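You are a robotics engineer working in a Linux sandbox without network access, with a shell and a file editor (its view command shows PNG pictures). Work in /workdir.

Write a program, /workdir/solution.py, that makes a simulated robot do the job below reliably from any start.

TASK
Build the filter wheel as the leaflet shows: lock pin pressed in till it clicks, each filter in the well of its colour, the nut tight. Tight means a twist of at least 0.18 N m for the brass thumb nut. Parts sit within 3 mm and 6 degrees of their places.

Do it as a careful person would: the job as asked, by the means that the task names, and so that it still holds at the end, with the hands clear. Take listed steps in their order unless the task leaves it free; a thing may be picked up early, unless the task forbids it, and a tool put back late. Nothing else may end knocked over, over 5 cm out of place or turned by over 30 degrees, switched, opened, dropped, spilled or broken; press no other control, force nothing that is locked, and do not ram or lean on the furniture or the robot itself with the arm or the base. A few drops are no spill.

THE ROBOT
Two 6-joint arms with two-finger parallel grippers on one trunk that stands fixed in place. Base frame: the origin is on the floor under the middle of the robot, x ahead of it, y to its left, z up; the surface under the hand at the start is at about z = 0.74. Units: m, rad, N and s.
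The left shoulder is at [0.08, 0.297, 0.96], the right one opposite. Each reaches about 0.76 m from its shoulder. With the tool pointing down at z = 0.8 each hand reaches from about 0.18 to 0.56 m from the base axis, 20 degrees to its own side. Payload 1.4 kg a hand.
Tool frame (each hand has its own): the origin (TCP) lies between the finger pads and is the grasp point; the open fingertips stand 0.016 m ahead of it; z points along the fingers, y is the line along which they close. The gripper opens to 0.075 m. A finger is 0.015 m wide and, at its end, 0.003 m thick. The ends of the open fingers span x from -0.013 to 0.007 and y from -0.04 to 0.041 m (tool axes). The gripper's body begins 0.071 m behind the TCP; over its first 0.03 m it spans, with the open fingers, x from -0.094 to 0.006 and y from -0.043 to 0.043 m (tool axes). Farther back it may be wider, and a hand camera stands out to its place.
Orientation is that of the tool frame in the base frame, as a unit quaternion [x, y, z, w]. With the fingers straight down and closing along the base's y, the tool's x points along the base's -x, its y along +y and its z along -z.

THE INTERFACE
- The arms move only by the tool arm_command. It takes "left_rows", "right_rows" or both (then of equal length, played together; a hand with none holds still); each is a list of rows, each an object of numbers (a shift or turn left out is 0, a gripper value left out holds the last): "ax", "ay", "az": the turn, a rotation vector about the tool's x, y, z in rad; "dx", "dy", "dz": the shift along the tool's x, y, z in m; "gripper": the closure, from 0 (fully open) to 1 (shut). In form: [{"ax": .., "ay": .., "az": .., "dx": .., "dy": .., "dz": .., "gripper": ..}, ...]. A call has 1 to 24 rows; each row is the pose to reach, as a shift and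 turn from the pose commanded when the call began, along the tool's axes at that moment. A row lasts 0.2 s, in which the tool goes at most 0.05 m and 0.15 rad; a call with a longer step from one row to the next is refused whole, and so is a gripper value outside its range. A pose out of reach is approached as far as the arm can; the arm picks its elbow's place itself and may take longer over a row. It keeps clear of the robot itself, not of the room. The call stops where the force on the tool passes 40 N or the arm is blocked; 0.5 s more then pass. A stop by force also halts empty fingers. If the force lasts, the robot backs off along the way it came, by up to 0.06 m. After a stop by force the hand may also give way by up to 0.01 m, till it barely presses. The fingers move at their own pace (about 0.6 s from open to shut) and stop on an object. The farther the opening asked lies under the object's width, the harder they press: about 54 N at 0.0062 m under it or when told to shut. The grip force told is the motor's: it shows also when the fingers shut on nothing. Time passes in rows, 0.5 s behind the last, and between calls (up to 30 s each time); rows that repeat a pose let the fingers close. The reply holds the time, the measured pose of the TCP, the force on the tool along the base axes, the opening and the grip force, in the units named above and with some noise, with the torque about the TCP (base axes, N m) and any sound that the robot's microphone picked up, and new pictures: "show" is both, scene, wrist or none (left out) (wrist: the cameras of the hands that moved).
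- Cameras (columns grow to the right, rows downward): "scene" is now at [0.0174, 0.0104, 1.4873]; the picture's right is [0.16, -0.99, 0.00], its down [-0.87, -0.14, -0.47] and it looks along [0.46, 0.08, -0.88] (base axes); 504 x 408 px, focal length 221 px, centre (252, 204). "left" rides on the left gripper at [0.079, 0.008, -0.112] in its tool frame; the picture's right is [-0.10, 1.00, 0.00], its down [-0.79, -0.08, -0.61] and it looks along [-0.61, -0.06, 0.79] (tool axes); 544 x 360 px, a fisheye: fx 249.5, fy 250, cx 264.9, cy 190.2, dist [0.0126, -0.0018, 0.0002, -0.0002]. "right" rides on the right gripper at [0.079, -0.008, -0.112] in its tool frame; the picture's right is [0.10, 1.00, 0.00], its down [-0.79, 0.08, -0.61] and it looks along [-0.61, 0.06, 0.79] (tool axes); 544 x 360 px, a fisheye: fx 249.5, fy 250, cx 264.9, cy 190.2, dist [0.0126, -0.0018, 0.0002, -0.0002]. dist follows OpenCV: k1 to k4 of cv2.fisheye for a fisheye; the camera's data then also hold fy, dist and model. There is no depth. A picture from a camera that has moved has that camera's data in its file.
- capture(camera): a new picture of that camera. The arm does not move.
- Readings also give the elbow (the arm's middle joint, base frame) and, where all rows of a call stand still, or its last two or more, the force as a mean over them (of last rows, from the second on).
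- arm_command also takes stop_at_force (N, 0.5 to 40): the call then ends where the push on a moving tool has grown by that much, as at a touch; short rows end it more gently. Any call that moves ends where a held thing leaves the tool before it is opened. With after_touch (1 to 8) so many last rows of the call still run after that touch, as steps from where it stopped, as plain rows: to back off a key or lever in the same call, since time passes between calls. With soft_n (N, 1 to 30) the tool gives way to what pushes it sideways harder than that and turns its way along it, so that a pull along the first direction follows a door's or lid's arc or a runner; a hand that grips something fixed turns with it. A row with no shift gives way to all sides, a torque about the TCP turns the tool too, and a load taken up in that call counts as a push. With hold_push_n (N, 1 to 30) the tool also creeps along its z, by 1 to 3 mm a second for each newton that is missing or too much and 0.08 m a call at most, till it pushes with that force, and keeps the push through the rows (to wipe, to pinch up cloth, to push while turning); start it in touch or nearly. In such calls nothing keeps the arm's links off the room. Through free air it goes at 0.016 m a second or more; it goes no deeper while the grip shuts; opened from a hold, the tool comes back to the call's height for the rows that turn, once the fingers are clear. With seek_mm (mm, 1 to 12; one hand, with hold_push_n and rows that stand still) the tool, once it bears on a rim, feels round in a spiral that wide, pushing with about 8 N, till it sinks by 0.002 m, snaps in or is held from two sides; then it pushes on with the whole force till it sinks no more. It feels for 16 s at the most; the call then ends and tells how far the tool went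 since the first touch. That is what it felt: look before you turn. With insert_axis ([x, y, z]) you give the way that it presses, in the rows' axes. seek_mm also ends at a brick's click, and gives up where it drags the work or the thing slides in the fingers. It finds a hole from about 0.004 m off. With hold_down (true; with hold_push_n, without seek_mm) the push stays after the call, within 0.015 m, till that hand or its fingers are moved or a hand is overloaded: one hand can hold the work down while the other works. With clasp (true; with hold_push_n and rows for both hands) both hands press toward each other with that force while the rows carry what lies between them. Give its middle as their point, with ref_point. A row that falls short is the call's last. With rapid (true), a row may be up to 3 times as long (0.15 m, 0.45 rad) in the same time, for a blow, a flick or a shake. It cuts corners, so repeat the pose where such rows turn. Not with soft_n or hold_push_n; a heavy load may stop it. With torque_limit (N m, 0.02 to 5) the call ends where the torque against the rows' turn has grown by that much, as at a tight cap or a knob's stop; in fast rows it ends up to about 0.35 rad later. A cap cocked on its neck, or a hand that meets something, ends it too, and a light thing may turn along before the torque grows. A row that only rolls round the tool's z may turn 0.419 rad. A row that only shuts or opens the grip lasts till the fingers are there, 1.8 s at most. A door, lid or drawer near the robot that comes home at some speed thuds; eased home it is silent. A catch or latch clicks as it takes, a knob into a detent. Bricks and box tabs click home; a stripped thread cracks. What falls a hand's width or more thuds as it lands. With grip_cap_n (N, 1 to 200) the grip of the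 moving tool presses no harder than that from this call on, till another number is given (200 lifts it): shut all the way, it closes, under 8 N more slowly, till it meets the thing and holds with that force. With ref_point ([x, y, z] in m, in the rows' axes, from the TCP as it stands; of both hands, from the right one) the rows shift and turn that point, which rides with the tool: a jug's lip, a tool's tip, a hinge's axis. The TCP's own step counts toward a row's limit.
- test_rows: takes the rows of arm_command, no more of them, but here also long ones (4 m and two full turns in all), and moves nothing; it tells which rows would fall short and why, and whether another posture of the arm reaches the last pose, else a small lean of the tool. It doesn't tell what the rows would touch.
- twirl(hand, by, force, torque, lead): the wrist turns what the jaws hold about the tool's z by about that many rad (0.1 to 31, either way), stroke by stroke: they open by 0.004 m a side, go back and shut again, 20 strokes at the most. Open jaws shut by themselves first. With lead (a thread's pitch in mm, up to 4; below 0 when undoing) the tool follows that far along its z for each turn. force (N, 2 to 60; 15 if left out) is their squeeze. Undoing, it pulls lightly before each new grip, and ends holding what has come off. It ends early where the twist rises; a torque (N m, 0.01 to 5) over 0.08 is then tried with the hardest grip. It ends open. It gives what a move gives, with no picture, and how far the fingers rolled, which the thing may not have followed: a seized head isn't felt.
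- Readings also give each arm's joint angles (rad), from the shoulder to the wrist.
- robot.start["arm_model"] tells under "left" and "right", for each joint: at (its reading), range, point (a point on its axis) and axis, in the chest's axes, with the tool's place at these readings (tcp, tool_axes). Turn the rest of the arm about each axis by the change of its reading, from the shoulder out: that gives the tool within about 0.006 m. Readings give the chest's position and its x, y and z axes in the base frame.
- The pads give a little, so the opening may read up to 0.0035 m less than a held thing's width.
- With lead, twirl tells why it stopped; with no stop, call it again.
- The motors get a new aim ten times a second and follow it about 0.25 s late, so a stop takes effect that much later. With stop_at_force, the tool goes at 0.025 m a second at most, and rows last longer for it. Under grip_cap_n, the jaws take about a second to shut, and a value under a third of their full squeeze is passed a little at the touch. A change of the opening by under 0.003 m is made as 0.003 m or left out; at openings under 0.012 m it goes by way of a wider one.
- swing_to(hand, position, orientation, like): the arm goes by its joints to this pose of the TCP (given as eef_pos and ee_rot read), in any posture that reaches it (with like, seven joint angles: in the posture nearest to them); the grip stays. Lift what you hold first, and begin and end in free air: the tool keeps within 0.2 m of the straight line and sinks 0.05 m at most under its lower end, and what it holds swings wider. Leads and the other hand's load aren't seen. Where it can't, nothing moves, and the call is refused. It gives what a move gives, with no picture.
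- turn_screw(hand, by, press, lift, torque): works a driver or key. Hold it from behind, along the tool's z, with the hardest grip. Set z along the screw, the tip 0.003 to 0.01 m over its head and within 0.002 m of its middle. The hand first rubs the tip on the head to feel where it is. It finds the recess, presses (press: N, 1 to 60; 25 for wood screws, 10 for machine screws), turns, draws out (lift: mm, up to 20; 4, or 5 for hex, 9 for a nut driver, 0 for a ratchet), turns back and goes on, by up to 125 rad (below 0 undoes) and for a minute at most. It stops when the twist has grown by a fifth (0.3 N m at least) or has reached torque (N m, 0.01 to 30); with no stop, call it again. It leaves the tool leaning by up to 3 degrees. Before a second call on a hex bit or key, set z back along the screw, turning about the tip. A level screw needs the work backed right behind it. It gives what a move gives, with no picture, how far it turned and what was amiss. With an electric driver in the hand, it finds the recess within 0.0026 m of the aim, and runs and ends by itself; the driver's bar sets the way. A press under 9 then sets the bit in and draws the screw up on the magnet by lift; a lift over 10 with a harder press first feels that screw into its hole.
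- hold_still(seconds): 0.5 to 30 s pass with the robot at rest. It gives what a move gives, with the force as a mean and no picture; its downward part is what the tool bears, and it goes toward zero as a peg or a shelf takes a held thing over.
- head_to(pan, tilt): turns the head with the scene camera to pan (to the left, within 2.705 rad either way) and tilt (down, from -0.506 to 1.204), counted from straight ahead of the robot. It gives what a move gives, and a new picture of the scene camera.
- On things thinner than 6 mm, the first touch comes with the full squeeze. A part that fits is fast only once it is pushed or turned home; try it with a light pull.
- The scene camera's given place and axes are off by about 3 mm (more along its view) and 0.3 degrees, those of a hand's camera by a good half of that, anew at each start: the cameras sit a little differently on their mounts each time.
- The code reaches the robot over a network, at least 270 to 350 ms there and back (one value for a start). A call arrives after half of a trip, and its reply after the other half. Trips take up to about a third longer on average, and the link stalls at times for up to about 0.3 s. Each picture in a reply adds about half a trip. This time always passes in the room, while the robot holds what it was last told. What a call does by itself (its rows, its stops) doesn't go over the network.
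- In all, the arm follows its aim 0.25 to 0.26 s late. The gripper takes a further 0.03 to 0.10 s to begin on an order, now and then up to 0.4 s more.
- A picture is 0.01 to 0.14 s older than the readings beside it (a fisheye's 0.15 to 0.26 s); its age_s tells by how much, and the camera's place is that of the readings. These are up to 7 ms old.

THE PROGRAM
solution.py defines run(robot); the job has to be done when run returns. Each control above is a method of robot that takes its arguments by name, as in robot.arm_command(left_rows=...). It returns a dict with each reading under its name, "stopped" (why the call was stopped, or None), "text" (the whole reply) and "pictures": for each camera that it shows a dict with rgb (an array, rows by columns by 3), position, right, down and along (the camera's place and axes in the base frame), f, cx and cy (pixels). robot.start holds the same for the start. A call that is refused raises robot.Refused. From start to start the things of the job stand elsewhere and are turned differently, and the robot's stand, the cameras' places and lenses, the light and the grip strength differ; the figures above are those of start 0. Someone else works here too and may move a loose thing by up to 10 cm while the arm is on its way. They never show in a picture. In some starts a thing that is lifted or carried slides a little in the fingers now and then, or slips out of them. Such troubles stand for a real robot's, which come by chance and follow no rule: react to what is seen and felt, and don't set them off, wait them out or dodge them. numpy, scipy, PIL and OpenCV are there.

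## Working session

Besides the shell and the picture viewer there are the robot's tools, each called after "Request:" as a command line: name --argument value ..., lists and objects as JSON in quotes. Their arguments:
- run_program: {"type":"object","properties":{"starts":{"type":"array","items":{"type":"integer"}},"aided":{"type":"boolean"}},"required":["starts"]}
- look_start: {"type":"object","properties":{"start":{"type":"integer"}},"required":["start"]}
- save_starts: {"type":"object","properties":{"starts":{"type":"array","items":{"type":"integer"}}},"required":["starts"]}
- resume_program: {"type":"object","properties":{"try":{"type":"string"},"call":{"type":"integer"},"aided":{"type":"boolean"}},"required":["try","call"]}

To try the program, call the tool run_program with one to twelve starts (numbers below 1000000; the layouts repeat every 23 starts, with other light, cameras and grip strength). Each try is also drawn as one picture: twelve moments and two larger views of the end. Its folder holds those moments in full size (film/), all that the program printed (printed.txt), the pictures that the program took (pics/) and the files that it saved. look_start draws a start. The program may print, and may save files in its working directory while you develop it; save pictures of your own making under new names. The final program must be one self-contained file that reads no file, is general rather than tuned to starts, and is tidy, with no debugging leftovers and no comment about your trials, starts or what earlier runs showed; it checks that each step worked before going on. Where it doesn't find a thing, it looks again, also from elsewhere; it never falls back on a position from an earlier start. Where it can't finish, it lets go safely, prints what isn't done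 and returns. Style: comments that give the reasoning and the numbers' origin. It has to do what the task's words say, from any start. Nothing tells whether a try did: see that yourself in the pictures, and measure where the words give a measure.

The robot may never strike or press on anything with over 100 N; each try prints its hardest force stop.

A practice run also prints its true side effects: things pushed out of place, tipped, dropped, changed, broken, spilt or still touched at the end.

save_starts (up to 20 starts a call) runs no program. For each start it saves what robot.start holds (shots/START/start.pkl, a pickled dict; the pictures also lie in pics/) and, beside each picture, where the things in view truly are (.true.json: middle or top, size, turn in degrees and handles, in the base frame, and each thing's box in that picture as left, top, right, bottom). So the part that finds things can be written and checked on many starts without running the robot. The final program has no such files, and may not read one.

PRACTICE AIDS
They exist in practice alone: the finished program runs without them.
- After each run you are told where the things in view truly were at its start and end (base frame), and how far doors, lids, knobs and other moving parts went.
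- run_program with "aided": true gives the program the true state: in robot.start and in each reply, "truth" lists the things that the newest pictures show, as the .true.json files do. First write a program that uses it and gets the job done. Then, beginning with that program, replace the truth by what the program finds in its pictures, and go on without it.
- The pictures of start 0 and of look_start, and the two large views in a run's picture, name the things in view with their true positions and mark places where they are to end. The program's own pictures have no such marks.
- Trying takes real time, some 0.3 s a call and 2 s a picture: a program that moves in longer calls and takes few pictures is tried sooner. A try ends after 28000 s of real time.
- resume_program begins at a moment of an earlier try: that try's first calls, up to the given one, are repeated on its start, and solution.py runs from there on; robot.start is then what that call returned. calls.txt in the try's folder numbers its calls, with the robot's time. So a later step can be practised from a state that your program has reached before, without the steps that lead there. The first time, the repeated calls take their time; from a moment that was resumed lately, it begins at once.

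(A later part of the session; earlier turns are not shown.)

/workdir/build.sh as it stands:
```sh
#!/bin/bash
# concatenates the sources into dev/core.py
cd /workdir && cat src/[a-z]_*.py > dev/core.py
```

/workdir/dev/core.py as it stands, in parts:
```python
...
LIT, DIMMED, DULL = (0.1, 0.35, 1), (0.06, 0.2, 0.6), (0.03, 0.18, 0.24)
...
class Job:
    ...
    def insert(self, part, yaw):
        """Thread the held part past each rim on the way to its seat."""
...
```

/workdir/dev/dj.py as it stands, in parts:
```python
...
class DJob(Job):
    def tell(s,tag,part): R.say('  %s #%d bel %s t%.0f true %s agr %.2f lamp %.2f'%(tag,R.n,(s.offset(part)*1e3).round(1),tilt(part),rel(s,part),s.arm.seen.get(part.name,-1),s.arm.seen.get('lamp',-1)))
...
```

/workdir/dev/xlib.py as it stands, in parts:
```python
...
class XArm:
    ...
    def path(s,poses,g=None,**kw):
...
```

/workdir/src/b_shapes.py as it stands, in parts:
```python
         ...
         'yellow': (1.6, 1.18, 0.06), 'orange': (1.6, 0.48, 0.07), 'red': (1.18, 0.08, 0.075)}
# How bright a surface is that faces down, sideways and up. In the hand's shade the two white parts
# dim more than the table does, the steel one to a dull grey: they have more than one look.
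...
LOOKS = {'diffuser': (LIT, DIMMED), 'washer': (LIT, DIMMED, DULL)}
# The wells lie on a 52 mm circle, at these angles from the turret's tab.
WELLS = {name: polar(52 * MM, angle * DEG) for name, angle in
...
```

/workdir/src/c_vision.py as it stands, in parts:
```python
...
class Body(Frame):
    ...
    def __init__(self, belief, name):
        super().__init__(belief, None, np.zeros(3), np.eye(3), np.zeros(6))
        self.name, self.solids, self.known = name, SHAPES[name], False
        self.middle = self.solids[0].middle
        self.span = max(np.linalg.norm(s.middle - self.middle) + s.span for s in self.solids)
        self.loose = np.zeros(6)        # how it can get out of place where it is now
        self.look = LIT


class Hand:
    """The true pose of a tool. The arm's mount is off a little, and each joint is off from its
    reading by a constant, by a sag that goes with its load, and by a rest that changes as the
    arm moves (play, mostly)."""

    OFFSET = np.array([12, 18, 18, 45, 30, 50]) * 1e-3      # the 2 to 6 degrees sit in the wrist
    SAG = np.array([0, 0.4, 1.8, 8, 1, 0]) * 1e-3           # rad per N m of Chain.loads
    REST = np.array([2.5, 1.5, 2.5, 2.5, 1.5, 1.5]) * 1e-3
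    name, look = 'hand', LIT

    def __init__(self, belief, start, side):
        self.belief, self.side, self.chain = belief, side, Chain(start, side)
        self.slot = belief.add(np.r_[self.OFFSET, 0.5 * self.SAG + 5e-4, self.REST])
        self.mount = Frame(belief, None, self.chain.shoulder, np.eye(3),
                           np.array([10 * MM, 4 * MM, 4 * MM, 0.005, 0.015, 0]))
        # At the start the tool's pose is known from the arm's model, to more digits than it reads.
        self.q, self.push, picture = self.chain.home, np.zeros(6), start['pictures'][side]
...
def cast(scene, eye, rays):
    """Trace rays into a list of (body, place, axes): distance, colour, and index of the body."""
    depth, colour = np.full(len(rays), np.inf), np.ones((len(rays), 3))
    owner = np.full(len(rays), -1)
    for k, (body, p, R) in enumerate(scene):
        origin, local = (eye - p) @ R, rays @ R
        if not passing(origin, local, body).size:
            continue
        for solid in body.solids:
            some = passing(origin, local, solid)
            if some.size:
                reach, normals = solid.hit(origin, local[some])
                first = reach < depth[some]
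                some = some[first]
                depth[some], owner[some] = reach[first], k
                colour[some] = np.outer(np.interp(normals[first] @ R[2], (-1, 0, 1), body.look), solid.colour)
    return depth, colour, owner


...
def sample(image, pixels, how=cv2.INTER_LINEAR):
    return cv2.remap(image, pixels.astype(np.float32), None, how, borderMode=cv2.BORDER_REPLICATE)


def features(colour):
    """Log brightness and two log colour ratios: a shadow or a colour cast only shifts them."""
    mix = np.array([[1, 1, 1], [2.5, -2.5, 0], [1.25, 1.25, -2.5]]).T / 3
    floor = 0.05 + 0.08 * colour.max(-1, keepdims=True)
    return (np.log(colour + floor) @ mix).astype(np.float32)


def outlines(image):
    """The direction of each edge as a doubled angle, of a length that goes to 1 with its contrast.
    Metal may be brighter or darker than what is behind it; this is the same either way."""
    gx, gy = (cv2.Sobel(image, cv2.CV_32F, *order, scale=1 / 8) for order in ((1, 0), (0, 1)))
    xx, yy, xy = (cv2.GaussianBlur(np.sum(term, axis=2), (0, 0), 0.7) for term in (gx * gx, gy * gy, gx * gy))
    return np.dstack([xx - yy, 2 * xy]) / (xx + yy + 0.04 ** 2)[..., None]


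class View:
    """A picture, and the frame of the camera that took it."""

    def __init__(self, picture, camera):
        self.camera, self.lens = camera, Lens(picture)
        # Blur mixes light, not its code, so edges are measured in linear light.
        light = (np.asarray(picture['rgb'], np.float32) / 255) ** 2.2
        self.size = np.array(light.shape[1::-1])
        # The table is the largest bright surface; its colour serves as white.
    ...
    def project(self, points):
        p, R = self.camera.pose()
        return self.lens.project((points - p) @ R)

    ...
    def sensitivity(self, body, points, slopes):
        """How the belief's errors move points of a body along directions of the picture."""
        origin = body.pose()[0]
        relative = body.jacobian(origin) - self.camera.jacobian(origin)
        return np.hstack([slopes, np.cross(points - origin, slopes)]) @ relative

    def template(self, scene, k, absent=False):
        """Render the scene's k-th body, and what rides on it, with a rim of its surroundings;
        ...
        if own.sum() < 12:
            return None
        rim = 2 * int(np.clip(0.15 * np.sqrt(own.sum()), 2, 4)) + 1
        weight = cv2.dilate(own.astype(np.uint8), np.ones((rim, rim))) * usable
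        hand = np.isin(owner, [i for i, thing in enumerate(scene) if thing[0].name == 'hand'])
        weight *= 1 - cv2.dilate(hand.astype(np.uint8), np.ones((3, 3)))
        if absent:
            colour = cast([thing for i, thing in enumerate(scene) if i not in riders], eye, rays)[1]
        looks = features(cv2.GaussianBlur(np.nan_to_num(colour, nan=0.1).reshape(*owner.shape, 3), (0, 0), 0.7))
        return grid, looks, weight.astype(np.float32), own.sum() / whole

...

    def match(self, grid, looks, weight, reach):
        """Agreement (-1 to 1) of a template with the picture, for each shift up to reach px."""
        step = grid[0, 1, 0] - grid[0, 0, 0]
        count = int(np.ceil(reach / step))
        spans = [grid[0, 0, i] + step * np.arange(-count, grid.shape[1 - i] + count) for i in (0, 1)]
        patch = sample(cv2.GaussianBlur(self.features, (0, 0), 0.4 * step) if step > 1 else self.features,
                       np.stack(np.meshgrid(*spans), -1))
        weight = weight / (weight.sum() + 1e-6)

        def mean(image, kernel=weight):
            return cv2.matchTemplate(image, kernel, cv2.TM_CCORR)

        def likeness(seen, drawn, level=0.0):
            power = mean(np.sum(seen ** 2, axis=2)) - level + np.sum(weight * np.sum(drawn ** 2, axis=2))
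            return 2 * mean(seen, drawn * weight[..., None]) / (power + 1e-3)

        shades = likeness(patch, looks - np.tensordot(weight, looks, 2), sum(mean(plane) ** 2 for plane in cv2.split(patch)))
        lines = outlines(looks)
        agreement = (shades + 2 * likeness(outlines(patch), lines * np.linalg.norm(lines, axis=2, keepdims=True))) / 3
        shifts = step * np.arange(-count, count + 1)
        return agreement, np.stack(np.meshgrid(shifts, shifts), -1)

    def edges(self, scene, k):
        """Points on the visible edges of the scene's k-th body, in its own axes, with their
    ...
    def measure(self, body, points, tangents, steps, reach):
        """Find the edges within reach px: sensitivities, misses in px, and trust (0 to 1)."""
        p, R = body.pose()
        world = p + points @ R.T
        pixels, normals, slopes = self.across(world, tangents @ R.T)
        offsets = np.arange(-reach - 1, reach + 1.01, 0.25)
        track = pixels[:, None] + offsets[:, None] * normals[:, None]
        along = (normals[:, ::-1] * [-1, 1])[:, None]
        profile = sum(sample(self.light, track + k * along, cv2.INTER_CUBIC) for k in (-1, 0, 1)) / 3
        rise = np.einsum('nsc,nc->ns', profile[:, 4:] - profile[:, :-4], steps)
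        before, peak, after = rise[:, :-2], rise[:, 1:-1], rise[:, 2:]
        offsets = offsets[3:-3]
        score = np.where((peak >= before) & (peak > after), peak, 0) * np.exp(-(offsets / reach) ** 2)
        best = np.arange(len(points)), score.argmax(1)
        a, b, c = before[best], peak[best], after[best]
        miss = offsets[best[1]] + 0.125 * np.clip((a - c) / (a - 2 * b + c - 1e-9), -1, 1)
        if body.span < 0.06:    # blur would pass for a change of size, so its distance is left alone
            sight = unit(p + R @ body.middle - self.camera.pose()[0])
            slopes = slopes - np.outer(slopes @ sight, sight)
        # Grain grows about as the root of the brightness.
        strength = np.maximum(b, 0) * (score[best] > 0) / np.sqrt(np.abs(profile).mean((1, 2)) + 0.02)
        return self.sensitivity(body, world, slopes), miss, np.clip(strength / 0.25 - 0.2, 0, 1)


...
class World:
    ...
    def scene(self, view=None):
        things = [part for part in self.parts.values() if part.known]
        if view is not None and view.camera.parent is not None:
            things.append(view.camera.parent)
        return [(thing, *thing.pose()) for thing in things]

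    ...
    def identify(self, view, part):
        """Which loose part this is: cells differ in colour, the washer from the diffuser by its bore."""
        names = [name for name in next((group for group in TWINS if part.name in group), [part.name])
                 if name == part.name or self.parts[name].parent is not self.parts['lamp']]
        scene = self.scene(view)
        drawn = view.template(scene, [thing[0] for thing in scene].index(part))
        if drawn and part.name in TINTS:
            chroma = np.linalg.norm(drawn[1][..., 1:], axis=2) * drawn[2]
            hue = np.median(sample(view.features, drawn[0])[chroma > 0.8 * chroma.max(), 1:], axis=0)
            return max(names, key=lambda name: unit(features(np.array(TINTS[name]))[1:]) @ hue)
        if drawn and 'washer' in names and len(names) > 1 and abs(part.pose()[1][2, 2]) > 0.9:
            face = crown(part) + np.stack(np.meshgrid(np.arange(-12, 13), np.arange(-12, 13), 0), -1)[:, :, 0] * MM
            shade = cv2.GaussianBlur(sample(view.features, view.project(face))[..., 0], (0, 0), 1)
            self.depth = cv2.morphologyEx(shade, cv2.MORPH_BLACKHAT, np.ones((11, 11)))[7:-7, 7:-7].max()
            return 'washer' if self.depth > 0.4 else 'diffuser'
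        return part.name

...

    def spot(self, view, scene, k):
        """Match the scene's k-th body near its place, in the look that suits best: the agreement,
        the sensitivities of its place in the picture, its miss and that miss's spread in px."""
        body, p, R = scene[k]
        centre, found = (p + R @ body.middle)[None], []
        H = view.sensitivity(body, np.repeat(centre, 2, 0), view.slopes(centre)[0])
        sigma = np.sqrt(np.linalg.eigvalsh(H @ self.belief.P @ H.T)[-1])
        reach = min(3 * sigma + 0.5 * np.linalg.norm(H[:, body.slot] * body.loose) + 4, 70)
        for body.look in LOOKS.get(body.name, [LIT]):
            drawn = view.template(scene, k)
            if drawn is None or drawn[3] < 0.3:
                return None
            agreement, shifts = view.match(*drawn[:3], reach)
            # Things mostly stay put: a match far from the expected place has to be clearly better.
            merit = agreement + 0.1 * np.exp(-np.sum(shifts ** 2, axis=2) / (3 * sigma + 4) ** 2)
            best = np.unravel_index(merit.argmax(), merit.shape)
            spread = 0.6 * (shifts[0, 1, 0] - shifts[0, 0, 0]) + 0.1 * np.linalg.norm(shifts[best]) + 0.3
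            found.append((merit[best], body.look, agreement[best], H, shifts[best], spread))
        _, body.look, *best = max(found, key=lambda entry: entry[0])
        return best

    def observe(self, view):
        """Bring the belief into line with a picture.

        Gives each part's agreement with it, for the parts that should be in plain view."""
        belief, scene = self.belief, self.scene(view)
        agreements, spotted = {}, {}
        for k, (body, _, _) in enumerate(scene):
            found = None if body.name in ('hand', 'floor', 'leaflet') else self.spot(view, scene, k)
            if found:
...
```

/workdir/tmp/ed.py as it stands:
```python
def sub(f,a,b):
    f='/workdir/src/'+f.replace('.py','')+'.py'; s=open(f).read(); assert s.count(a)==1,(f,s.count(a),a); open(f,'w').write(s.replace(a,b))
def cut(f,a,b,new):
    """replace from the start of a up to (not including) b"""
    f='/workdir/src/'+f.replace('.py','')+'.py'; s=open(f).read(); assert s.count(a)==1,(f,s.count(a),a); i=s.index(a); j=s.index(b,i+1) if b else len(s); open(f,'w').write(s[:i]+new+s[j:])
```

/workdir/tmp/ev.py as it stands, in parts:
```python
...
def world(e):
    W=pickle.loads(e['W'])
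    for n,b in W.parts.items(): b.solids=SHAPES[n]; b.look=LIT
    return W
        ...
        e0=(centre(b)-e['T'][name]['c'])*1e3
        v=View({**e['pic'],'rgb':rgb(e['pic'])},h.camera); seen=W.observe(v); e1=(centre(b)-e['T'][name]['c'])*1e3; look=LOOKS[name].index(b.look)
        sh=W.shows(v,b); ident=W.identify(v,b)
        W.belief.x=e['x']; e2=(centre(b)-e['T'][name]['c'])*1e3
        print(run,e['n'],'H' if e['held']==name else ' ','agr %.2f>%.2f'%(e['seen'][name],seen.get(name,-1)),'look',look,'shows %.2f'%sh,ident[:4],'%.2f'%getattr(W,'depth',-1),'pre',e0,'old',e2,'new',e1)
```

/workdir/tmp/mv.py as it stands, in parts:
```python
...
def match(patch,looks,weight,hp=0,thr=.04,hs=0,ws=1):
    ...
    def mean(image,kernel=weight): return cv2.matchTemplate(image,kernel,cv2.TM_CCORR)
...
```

View /workdir/tmp/a.png

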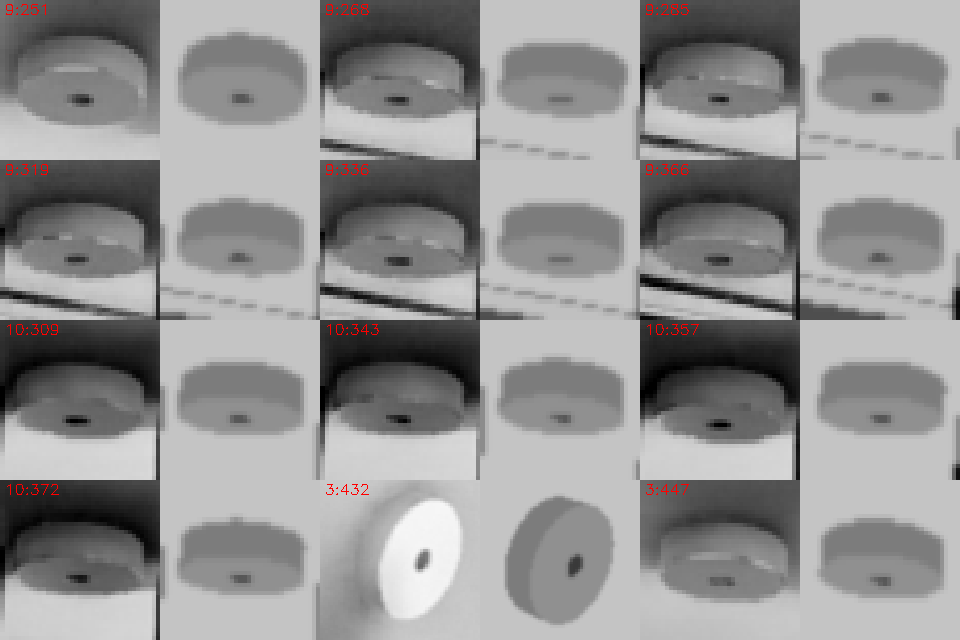

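```bash
cd /workdir && python - <<'EOF'
import sys; sys.path.insert(0,'/workdir/tmp')
from ed import *
cut('b_shapes',"# How bright a surface is","# The wells lie on","""# In the hand's shadow these may be brighter or darker than the table: only their outlines tell.
PALE = ('diffuser', 'washer')
""")
sub('c_vision',"""        self.look = LIT
""","")
sub('c_vision',"name, look = 'hand', LIT","name = 'hand'")
sub('c_vision',"(-1, 0, 1), body.look)","(-1, 0, 1), (0.1, 0.35, 1))")
cut('c_vision',"    def spot(self","    def observe(",'''    def spot(self, view, scene, k):
        """Match the scene's k-th body near its place. Gives the agreement, the sensitivities of
        its place in the picture, its miss there, and that miss's spread in px; or None."""
        body, p, R = scene[k]
        drawn = view.template(scene, k)
        if drawn is None or drawn[3] < 0.3:
            return None
        centre = (p + R @ body.middle)[None]
        H = view.sensitivity(body, np.repeat(centre, 2, 0), view.slopes(centre)[0])
        doubt = 3 * np.sqrt(np.linalg.eigvalsh(H @ self.belief.P @ H.T)[-1]) + 4
        reach = min(doubt + 0.5 * np.linalg.norm(H[:, body.slot] * body.loose), 70)
        agreement, shifts = view.match(*drawn[:3], reach, shaded=body.name not in PALE)
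        # Things mostly stay put: a match far from the expected place has to be clearly better.
        merit = agreement + 0.1 * np.exp(-np.sum(shifts ** 2, axis=2) / doubt ** 2)
        best = np.unravel_index(merit.argmax(), merit.shape)
        step = shifts[0, 1, 0] - shifts[0, 0, 0]
        return agreement[best], H, shifts[best], 0.6 * step + 0.1 * np.linalg.norm(shifts[best]) + 0.3

''')
cut('c_vision',"def outlines(image)","class View",'''def outlines(image):
    """The direction of each edge as a doubled angle, of a length that goes to 1 with its contrast.
    Metal may be brighter or darker than what is behind it; this is the same either way."""
    slopes = (cv2.Sobel(image, cv2.CV_32F, *order, scale=1 / 8) for order in ((1, 0), (0, 1)))
    gx, gy = (slope - blur(slope, 2) for slope in slopes)       # a shadow's even slope is no edge
    xx, yy, xy = (blur(np.sum(term, axis=2), 0.7) for term in (gx * gx, gy * gy, gx * gy))
    return np.dstack([xx - yy, 2 * xy]) / (xx + yy + 0.025 ** 2)[..., None]


''')
sub('c_vision',"def features(colour):",'''def blur(image, sigma):
    return cv2.GaussianBlur(image, (0, 0), sigma)


def features(colour):''')
sub('c_vision',"features(cv2.GaussianBlur(np.nan_to_num(colour, nan=0.1).reshape(*owner.shape, 3), (0, 0), 0.7))","features(blur(np.nan_to_num(colour, nan=0.1).reshape(*owner.shape, 3), 0.7))")
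sub('c_vision',"""sample(cv2.GaussianBlur(self.features, (0, 0), 0.4 * step) if step > 1 else self.features,
                       np.stack(np.meshgrid(*spans), -1))""","""sample(blur(self.features, 0.4 * step) if step > 1 else self.features,
                       np.stack(np.meshgrid(*spans), -1))""")
sub('c_vision',"cv2.GaussianBlur(sample(view.features, view.project(face))[..., 0], (0, 0), 1)","blur(sample(view.features, view.project(face))[..., 0], 1)")
sub('c_vision',"def match(self, grid, looks, weight, reach):","def match(self, grid, looks, weight, reach, shaded=True):")
cut('c_vision',"        shades = likeness(","        shifts = step * np.arange(-count",'''        lines = outlines(looks)
        agreement = likeness(outlines(patch), lines * np.linalg.norm(lines, axis=2, keepdims=True))
        if shaded:
            level = sum(mean(plane) ** 2 for plane in cv2.split(patch))
            agreement = (2 * agreement + likeness(patch, looks - np.tensordot(weight, looks, 2), level)) / 3
''')
sub('c_vision',"""        before, peak, after = rise[:, :-2]""","""        if body.name == 'washer':       # bright steel, or dull grey
            rise = np.abs(rise)
        before, peak, after = rise[:, :-2]""")
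EOF
./build.sh; sed -i "s/; b.look=LIT//; s/; look=LOOKS\[name\].index(b.look)//; s/'look',look,//; s/ident\[:4\],'%.2f'%getattr(W,'depth',-1),//" tmp/ev.py; export OMP_NUM_THREADS=1; python tmp/ev.py washer 9 10 5 2 14 3; python tmp/ev.py diffuser 9 10 5 | cut -c1-130
```

```text
9 146   agr 0.75>0.86 shows 0.83 pre [-1.1  4.7 -1.3] old [-1.1  4.8 -1.3] new [-1.1  4.8 -1.3]
9 148   agr 0.77>0.87 shows 0.84 pre [-1.1  4.8 -1.3] old [-1.2  4.8 -1.2] new [-1.2  4.8 -1.2]
9 251   agr 0.58>0.73 shows 0.59 pre [-0.4  4.5 -1.5] old [-12.4   0.1  -1.5] new [-0.4  4.5 -1.5]
9 252   agr 0.50>0.67 shows 0.57 pre [-12.4   0.1  -1.5] old [-12.3   0.1  -1.5] new [-20.8  -2.7  -1.5]
9 267   agr 0.56>0.66 shows 0.55 pre [-0.7  4.  -1.5] old [-0.7  4.  -1.5] new [-0.7  3.9 -1.5]
9 268   agr 0.60>0.73 shows 0.53 pre [-0.7  4.  -1.5] old [-20.   -1.9  -1.5] new [-0.8  3.9 -1.5]
9 284   agr 0.57>0.71 shows 0.59 pre [ 0.   3.8 -1.9] old [-0.1  3.7 -1.9] new [-0.   3.7 -1.9]
9 285   agr 0.57>0.67 shows 0.50 pre [-0.1  3.7 -1.9] old [-19.4  -5.1  -2. ] new [-0.1  3.7 -1.9]
9 301   agr 0.58>0.73 shows 0.60 pre [ 0.4  3.6 -2.3] old [-11.8  -1.6  -2.3] new [ 0.4  3.5 -2.3]
10 284   agr 0.48>0.75 shows 0.54 pre [-5.   2.2  0.4] old [-5.   2.2  0.4] new [-5.   2.2  0.4]
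10 285   agr 0.60>0.72 shows 0.54 pre [-5.   2.2  0.4] old [-25.1  -0.9   0.3] new [-5.   2.2  0.4]
10 298   agr 0.42>0.69 shows 0.50 pre [-4.9  0.7  0.8] old [-5.   0.8  0.8] new [-5.   0.7  0.8]
10 308   agr 0.46>0.73 shows 0.54 pre [-5.3  0.5  0.8] old [-5.4  0.5  0.8] new [-5.4  0.4  0.8]
10 309   agr 0.56>0.70 shows 0.52 pre [-5.4  0.5  0.8] old [-27.7  -2.3   0.8] new [-5.4  0.4  0.8]
10 322   agr 0.44>0.71 shows 0.52 pre [-5.8  0.7  0.8] old [-5.9  0.7  0.8] new [-5.8  0.7  0.8]
10 332   agr 0.43>0.73 shows 0.53 pre [-6.1  0.7  0.8] old [-6.2  0.7  0.8] new [-6.2  0.7  0.8]
10 342   agr 0.47>0.75 shows 0.53 pre [-6.3  0.4  0.9] old [-6.3  0.4  0.9] new [-6.3  0.4  0.9]
10 343   agr 0.60>0.72 shows 0.54 pre [-6.3  0.4  0.9] old [-27.   -5.    0.8] new [-6.4  0.4  0.8]
5 228   agr 0.56>0.74 shows 0.62 pre [-0.2  2.3  0. ] old [-0.2  2.3  0. ] new [-0.2  2.3  0. ]
5 229   agr 0.54>0.70 shows 0.53 pre [-0.2  2.3  0. ] old [-12.4   1.1   0. ] new [-0.2  2.3  0. ]
5 232 H agr 0.42>0.68 shows 0.48 pre [-13.4   2.    0. ] old [-13.2   1.9  -0.5] new [-9.   2.3  4. ]
5 233 H agr 0.18>0.52 shows 0.38 pre [-13.    1.6  -0.4] old [-12.9   1.6  -0.6] new [-12.9   1.6  -0.5]
5 236 H agr 0.23>0.59 shows 0.23 pre [-9.8 -7.5 -1.8] old [-9.1 -8.5 -2.6] new [-9.  -8.4 -2. ]
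5 237 H agr 0.33>0.62 shows 0.28 pre [-8.  -9.4 -3.5] old [-8.1 -9.3 -3.2] new [-8.1 -9.2 -2.7]
5 238 H agr 0.40>0.50 shows 0.14 pre [-8.3 -9.7 -3.3] old [-8.4 -9.3 -3.2] new [-8.3 -9.2 -2.9]
5 239 H agr 0.41>0.47 shows 0.18 pre [-8.5 -8.6 -2.8] old [-8.8 -8.6 -3. ] new [-8.6 -8.2 -2.4]
2 274   agr 0.60>0.68 shows 0.63 pre [-0.8  2.6 -0.1] old [-0.8  2.6 -0.1] new [-0.8  2.6 -0.1]
2 275   agr 0.57>0.65 shows 0.55 pre [-0.8  2.6 -0.1] old [-0.8  2.7 -0.1] new [-0.8  2.7 -0.1]
2 277 H agr 0.59>0.58 shows 0.50 pre [-1.1  2.5 -0.1] old [-0.9  2.4  0.1] new [-1.1  2.4  0. ]
2 278 H agr 0.46>0.67 shows 0.43 pre [-0.2  2.5  0.9] old [-0.7  2.3  0.7] new [-0.8  2.3  0.3]
2 280 H agr 0.51>0.67 shows 0.31 pre [-0.4  3.9  0.6] old [-1.5  2.9 -0. ] new [-1.1  2.8  0.4]
2 281 H agr 0.41>0.73 shows 0.33 pre [-2.   1.6 -0. ] old [-1.8  2.1  0. ] new [-1.5  2.   0.5]
2 282 H agr 0.67>0.71 shows 0.57 pre [-1.2  2.1 -0.6] old [-1.2  2.1 -0.6] new [-0.8  2.  -0.1]
2 283 H agr 0.81>0.81 shows 0.48 pre [-0.9  2.5 -0.5] old [-1.2  2.  -0.5] new [-0.9  1.9 -0. ]
14 479   agr 0.53>0.73 shows 0.60 pre [ 4.7  4.3 -4.7] old [ 4.7  4.3 -4.7] new [ 4.7  4.3 -4.7]
14 480   agr 0.45>0.71 shows 0.49 pre [ 4.7  4.3 -4.7] old [ 4.7  4.3 -4.7] new [ 4.7  4.3 -4.7]
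14 482 H agr 0.44>0.66 shows 0.41 pre [ 4.3  3.9 -4.6] old [ 4.3  3.9 -4.3] new [ 4.4  3.9 -4.4]
14 483 H agr 0.30>0.62 shows 0.31 pre [ 5.   3.3 -4.9] old [ 4.9  3.6 -4.7] new [ 4.9  3.7 -5.2]
14 486 H agr 0.37>0.73 shows 0.35 pre [ 4.6  5.4 -4.1] old [ 5.4  4.3 -3.6] new [ 5.7  4.2 -4.1]
14 487 H agr 0.59>0.71 shows 0.47 pre [ 5.6  2.6 -3.4] old [ 4.9  3.9 -3.4] new [ 5.1  3.8 -3.9]
14 488 H agr 0.62>0.68 shows 0.54 pre [ 4.8  3.2 -4.1] old [ 4.7  3.4 -3.9] new [ 4.9  3.3 -4.5]
14 489 H agr 0.65>0.71 shows 0.40 pre [ 4.8  3.5 -3.6] old [ 4.6  3.5 -3.6] new [ 4.8  3.6 -4.1]
3 426   agr 0.66>0.80 shows 0.75 pre [-1.5  2.1 -3.4] old [-1.4  2.  -3.5] new [-1.4  2.  -3.5]
3 429   agr 0.51>0.72 shows 0.62 pre [-1.4  2.  -3.5] old [-1.4  2.  -3.5] new [-1.4  2.  -3.5]
3 432   agr 0.72>0.79 shows 0.23 pre [-40.2  -2.4  -3.5] old [-4.4  1.3 -3.5] new [-15.5   4.   -3.5]
3 436   agr 0.71>0.86 shows 0.78 pre [-2.2  1.9 -3.5] old [-2.1  2.  -3.5] new [-2.1  2.  -3.5]
3 439   agr 0.54>0.74 shows 0.65 pre [-2.1  2.  -3.5] old [-1.9  2.  -3.5] new [-1.8  2.1 -3.5]
3 442   agr 0.76>0.84 shows 0.82 pre [-4.   3.  -3.5] old [-1.3  1.9 -3.5] new [-1.3  1.9 -3.5]
3 447   agr 0.61>0.72 shows 0.56 pre [-1.2  1.6 -3.6] old [-20.   -0.8  -3.6] new [-1.1  1.5 -3.5]
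3 448   agr 0.53>0.68 shows 0.64 pre [-20.   -0.8  -3.6] old [-20.7  -0.4  -3.1] new [ 0.   1.3 -3.5]
3 462   agr 0.59>0.69 shows 0.53 pre [-1.5  1.2 -3.5] old [-20.5  -4.4  -3.5] new [-1.5  1.2 -3.5]
9 26   agr 0.66>0.90 shows 0.80 pre [-2.5  3.3 -0.7] old [-2.5  3.4 -0.6] new [-2.5  3.4 -0.6]
9 27   agr 0.52>0.80 shows 0.65 pre [-2.5  3.4 -0.6] old [-2.6  3.4 -0.6] new [-2.6  3.4 -0.6]
9 29 H agr 0.42>0.69 shows 0.52 pre [-2.8  4.1 -0.6] old [-2.8  4.3 -0.6] new [-2.8  4.3 -0.6]
9 30 H agr 0.52>0.73 shows 0.63 pre [-3.4  3.8  0.1] old [-3.2  3.8  0. ] new [-3.2  3.8  0. ]
9 33 H agr 0.76>0.88 shows 0.82 pre [-2.8  3.7 -0.8] old [-2.6  4.5  0. ] new [-2.6  4.5  0.1]
9 34 H agr 0.79>0.91 shows 0.56 pre [-2.   4.7  0.2] old [-2.1  4.5  0.2] new [-2.1  4.5  0.2]
9 35 H agr 0.80>0.91 shows 0.27 pre [-2.   5.4 -0.9] old [-2.6  4.9 -0.6] new [-2.6  4.9 -0.6]
10 24   agr 0.76>0.91 shows 0.82 pre [-5.3  3.2 -0.2] old [-5.4  3.3 -0.1] new [-5.4  3.3 -0.1]
10 25   agr 0.63>0.86 shows 0.71 pre [-5.4  3.3 -0.1] old [-5.3  3.3 -0. ] new [-5.3  3.3 -0. ]
10 27 H agr 0.56>0.79 shows 0.65 pre [-4.9  3.1 -0. ] old [-5.1  3.1 -0.1] new [-5.1  3.1 -0.1]
10 28 H agr 0.59>0.80 shows 0.69 pre [-5.2  3.6 -0.1] old [-5.   3.2 -0.1] new [-5.   3.2 -0.1]
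10 31 H agr 0.63>0.72 shows 0.60 pre [-5.   1.8 -0.6] old [-4.4  2.7 -0.5] new [-4.4  2.7 -0.5]
10 32 H agr 0.68>0.82 shows 0.56 pre [-4.2  3.8 -0. ] old [-4.5  2.6  0.4] new [-4.6  2.6  0.4]
10 33 H agr 0.73>0.85 shows 0.32 pre [-4.4  1.9 -0.2] old [-3.9  2.8 -0.1] new [-3.9  2.8 -0.1]
5 25   agr 0.79>0.90 shows 0.85 pre [ 0.8  3.8 -0.1] old [ 0.7  3.8 -0.1] new [ 0.7  3.8 -0.1]
5 26   agr 0.60>0.84 shows 0.69 pre [ 0.7  3.8 -0.1] old [ 0.7  3.8 -0.1] new [ 0.7  3.8 -0.2]
5 28 H agr 0.51>0.76 shows 0.61 pre [ 0.7  4.2 -0.1] old [ 0.5  4.3 -0.2] new [ 0.6  4.3 -0.2]
5 29 H agr 0.56>0.76 shows 0.64 pre [-0.4  4.   0. ] old [-0.4  4.4 -0.3] new [-0.4  4.4 -0.3]
5 31 H agr 0.77>0.86 shows 0.81 pre [-1.5  2.3 -0.5] old [-0.6  3.8  0.8] new [-0.6  3.8  0.8]
5 32 H agr 0.79>0.91 shows 0.44 pre [0.5 4.3 0.7] old [ 0.   4.  -0.1] new [ 0.   4.  -0.1]
5 33 H agr 0.80>0.90 shows 0.28 pre [ 0.6  3.2 -0.6] old [ 0.1  3.2 -0. ] new [ 0.1  3.2 -0. ]
```

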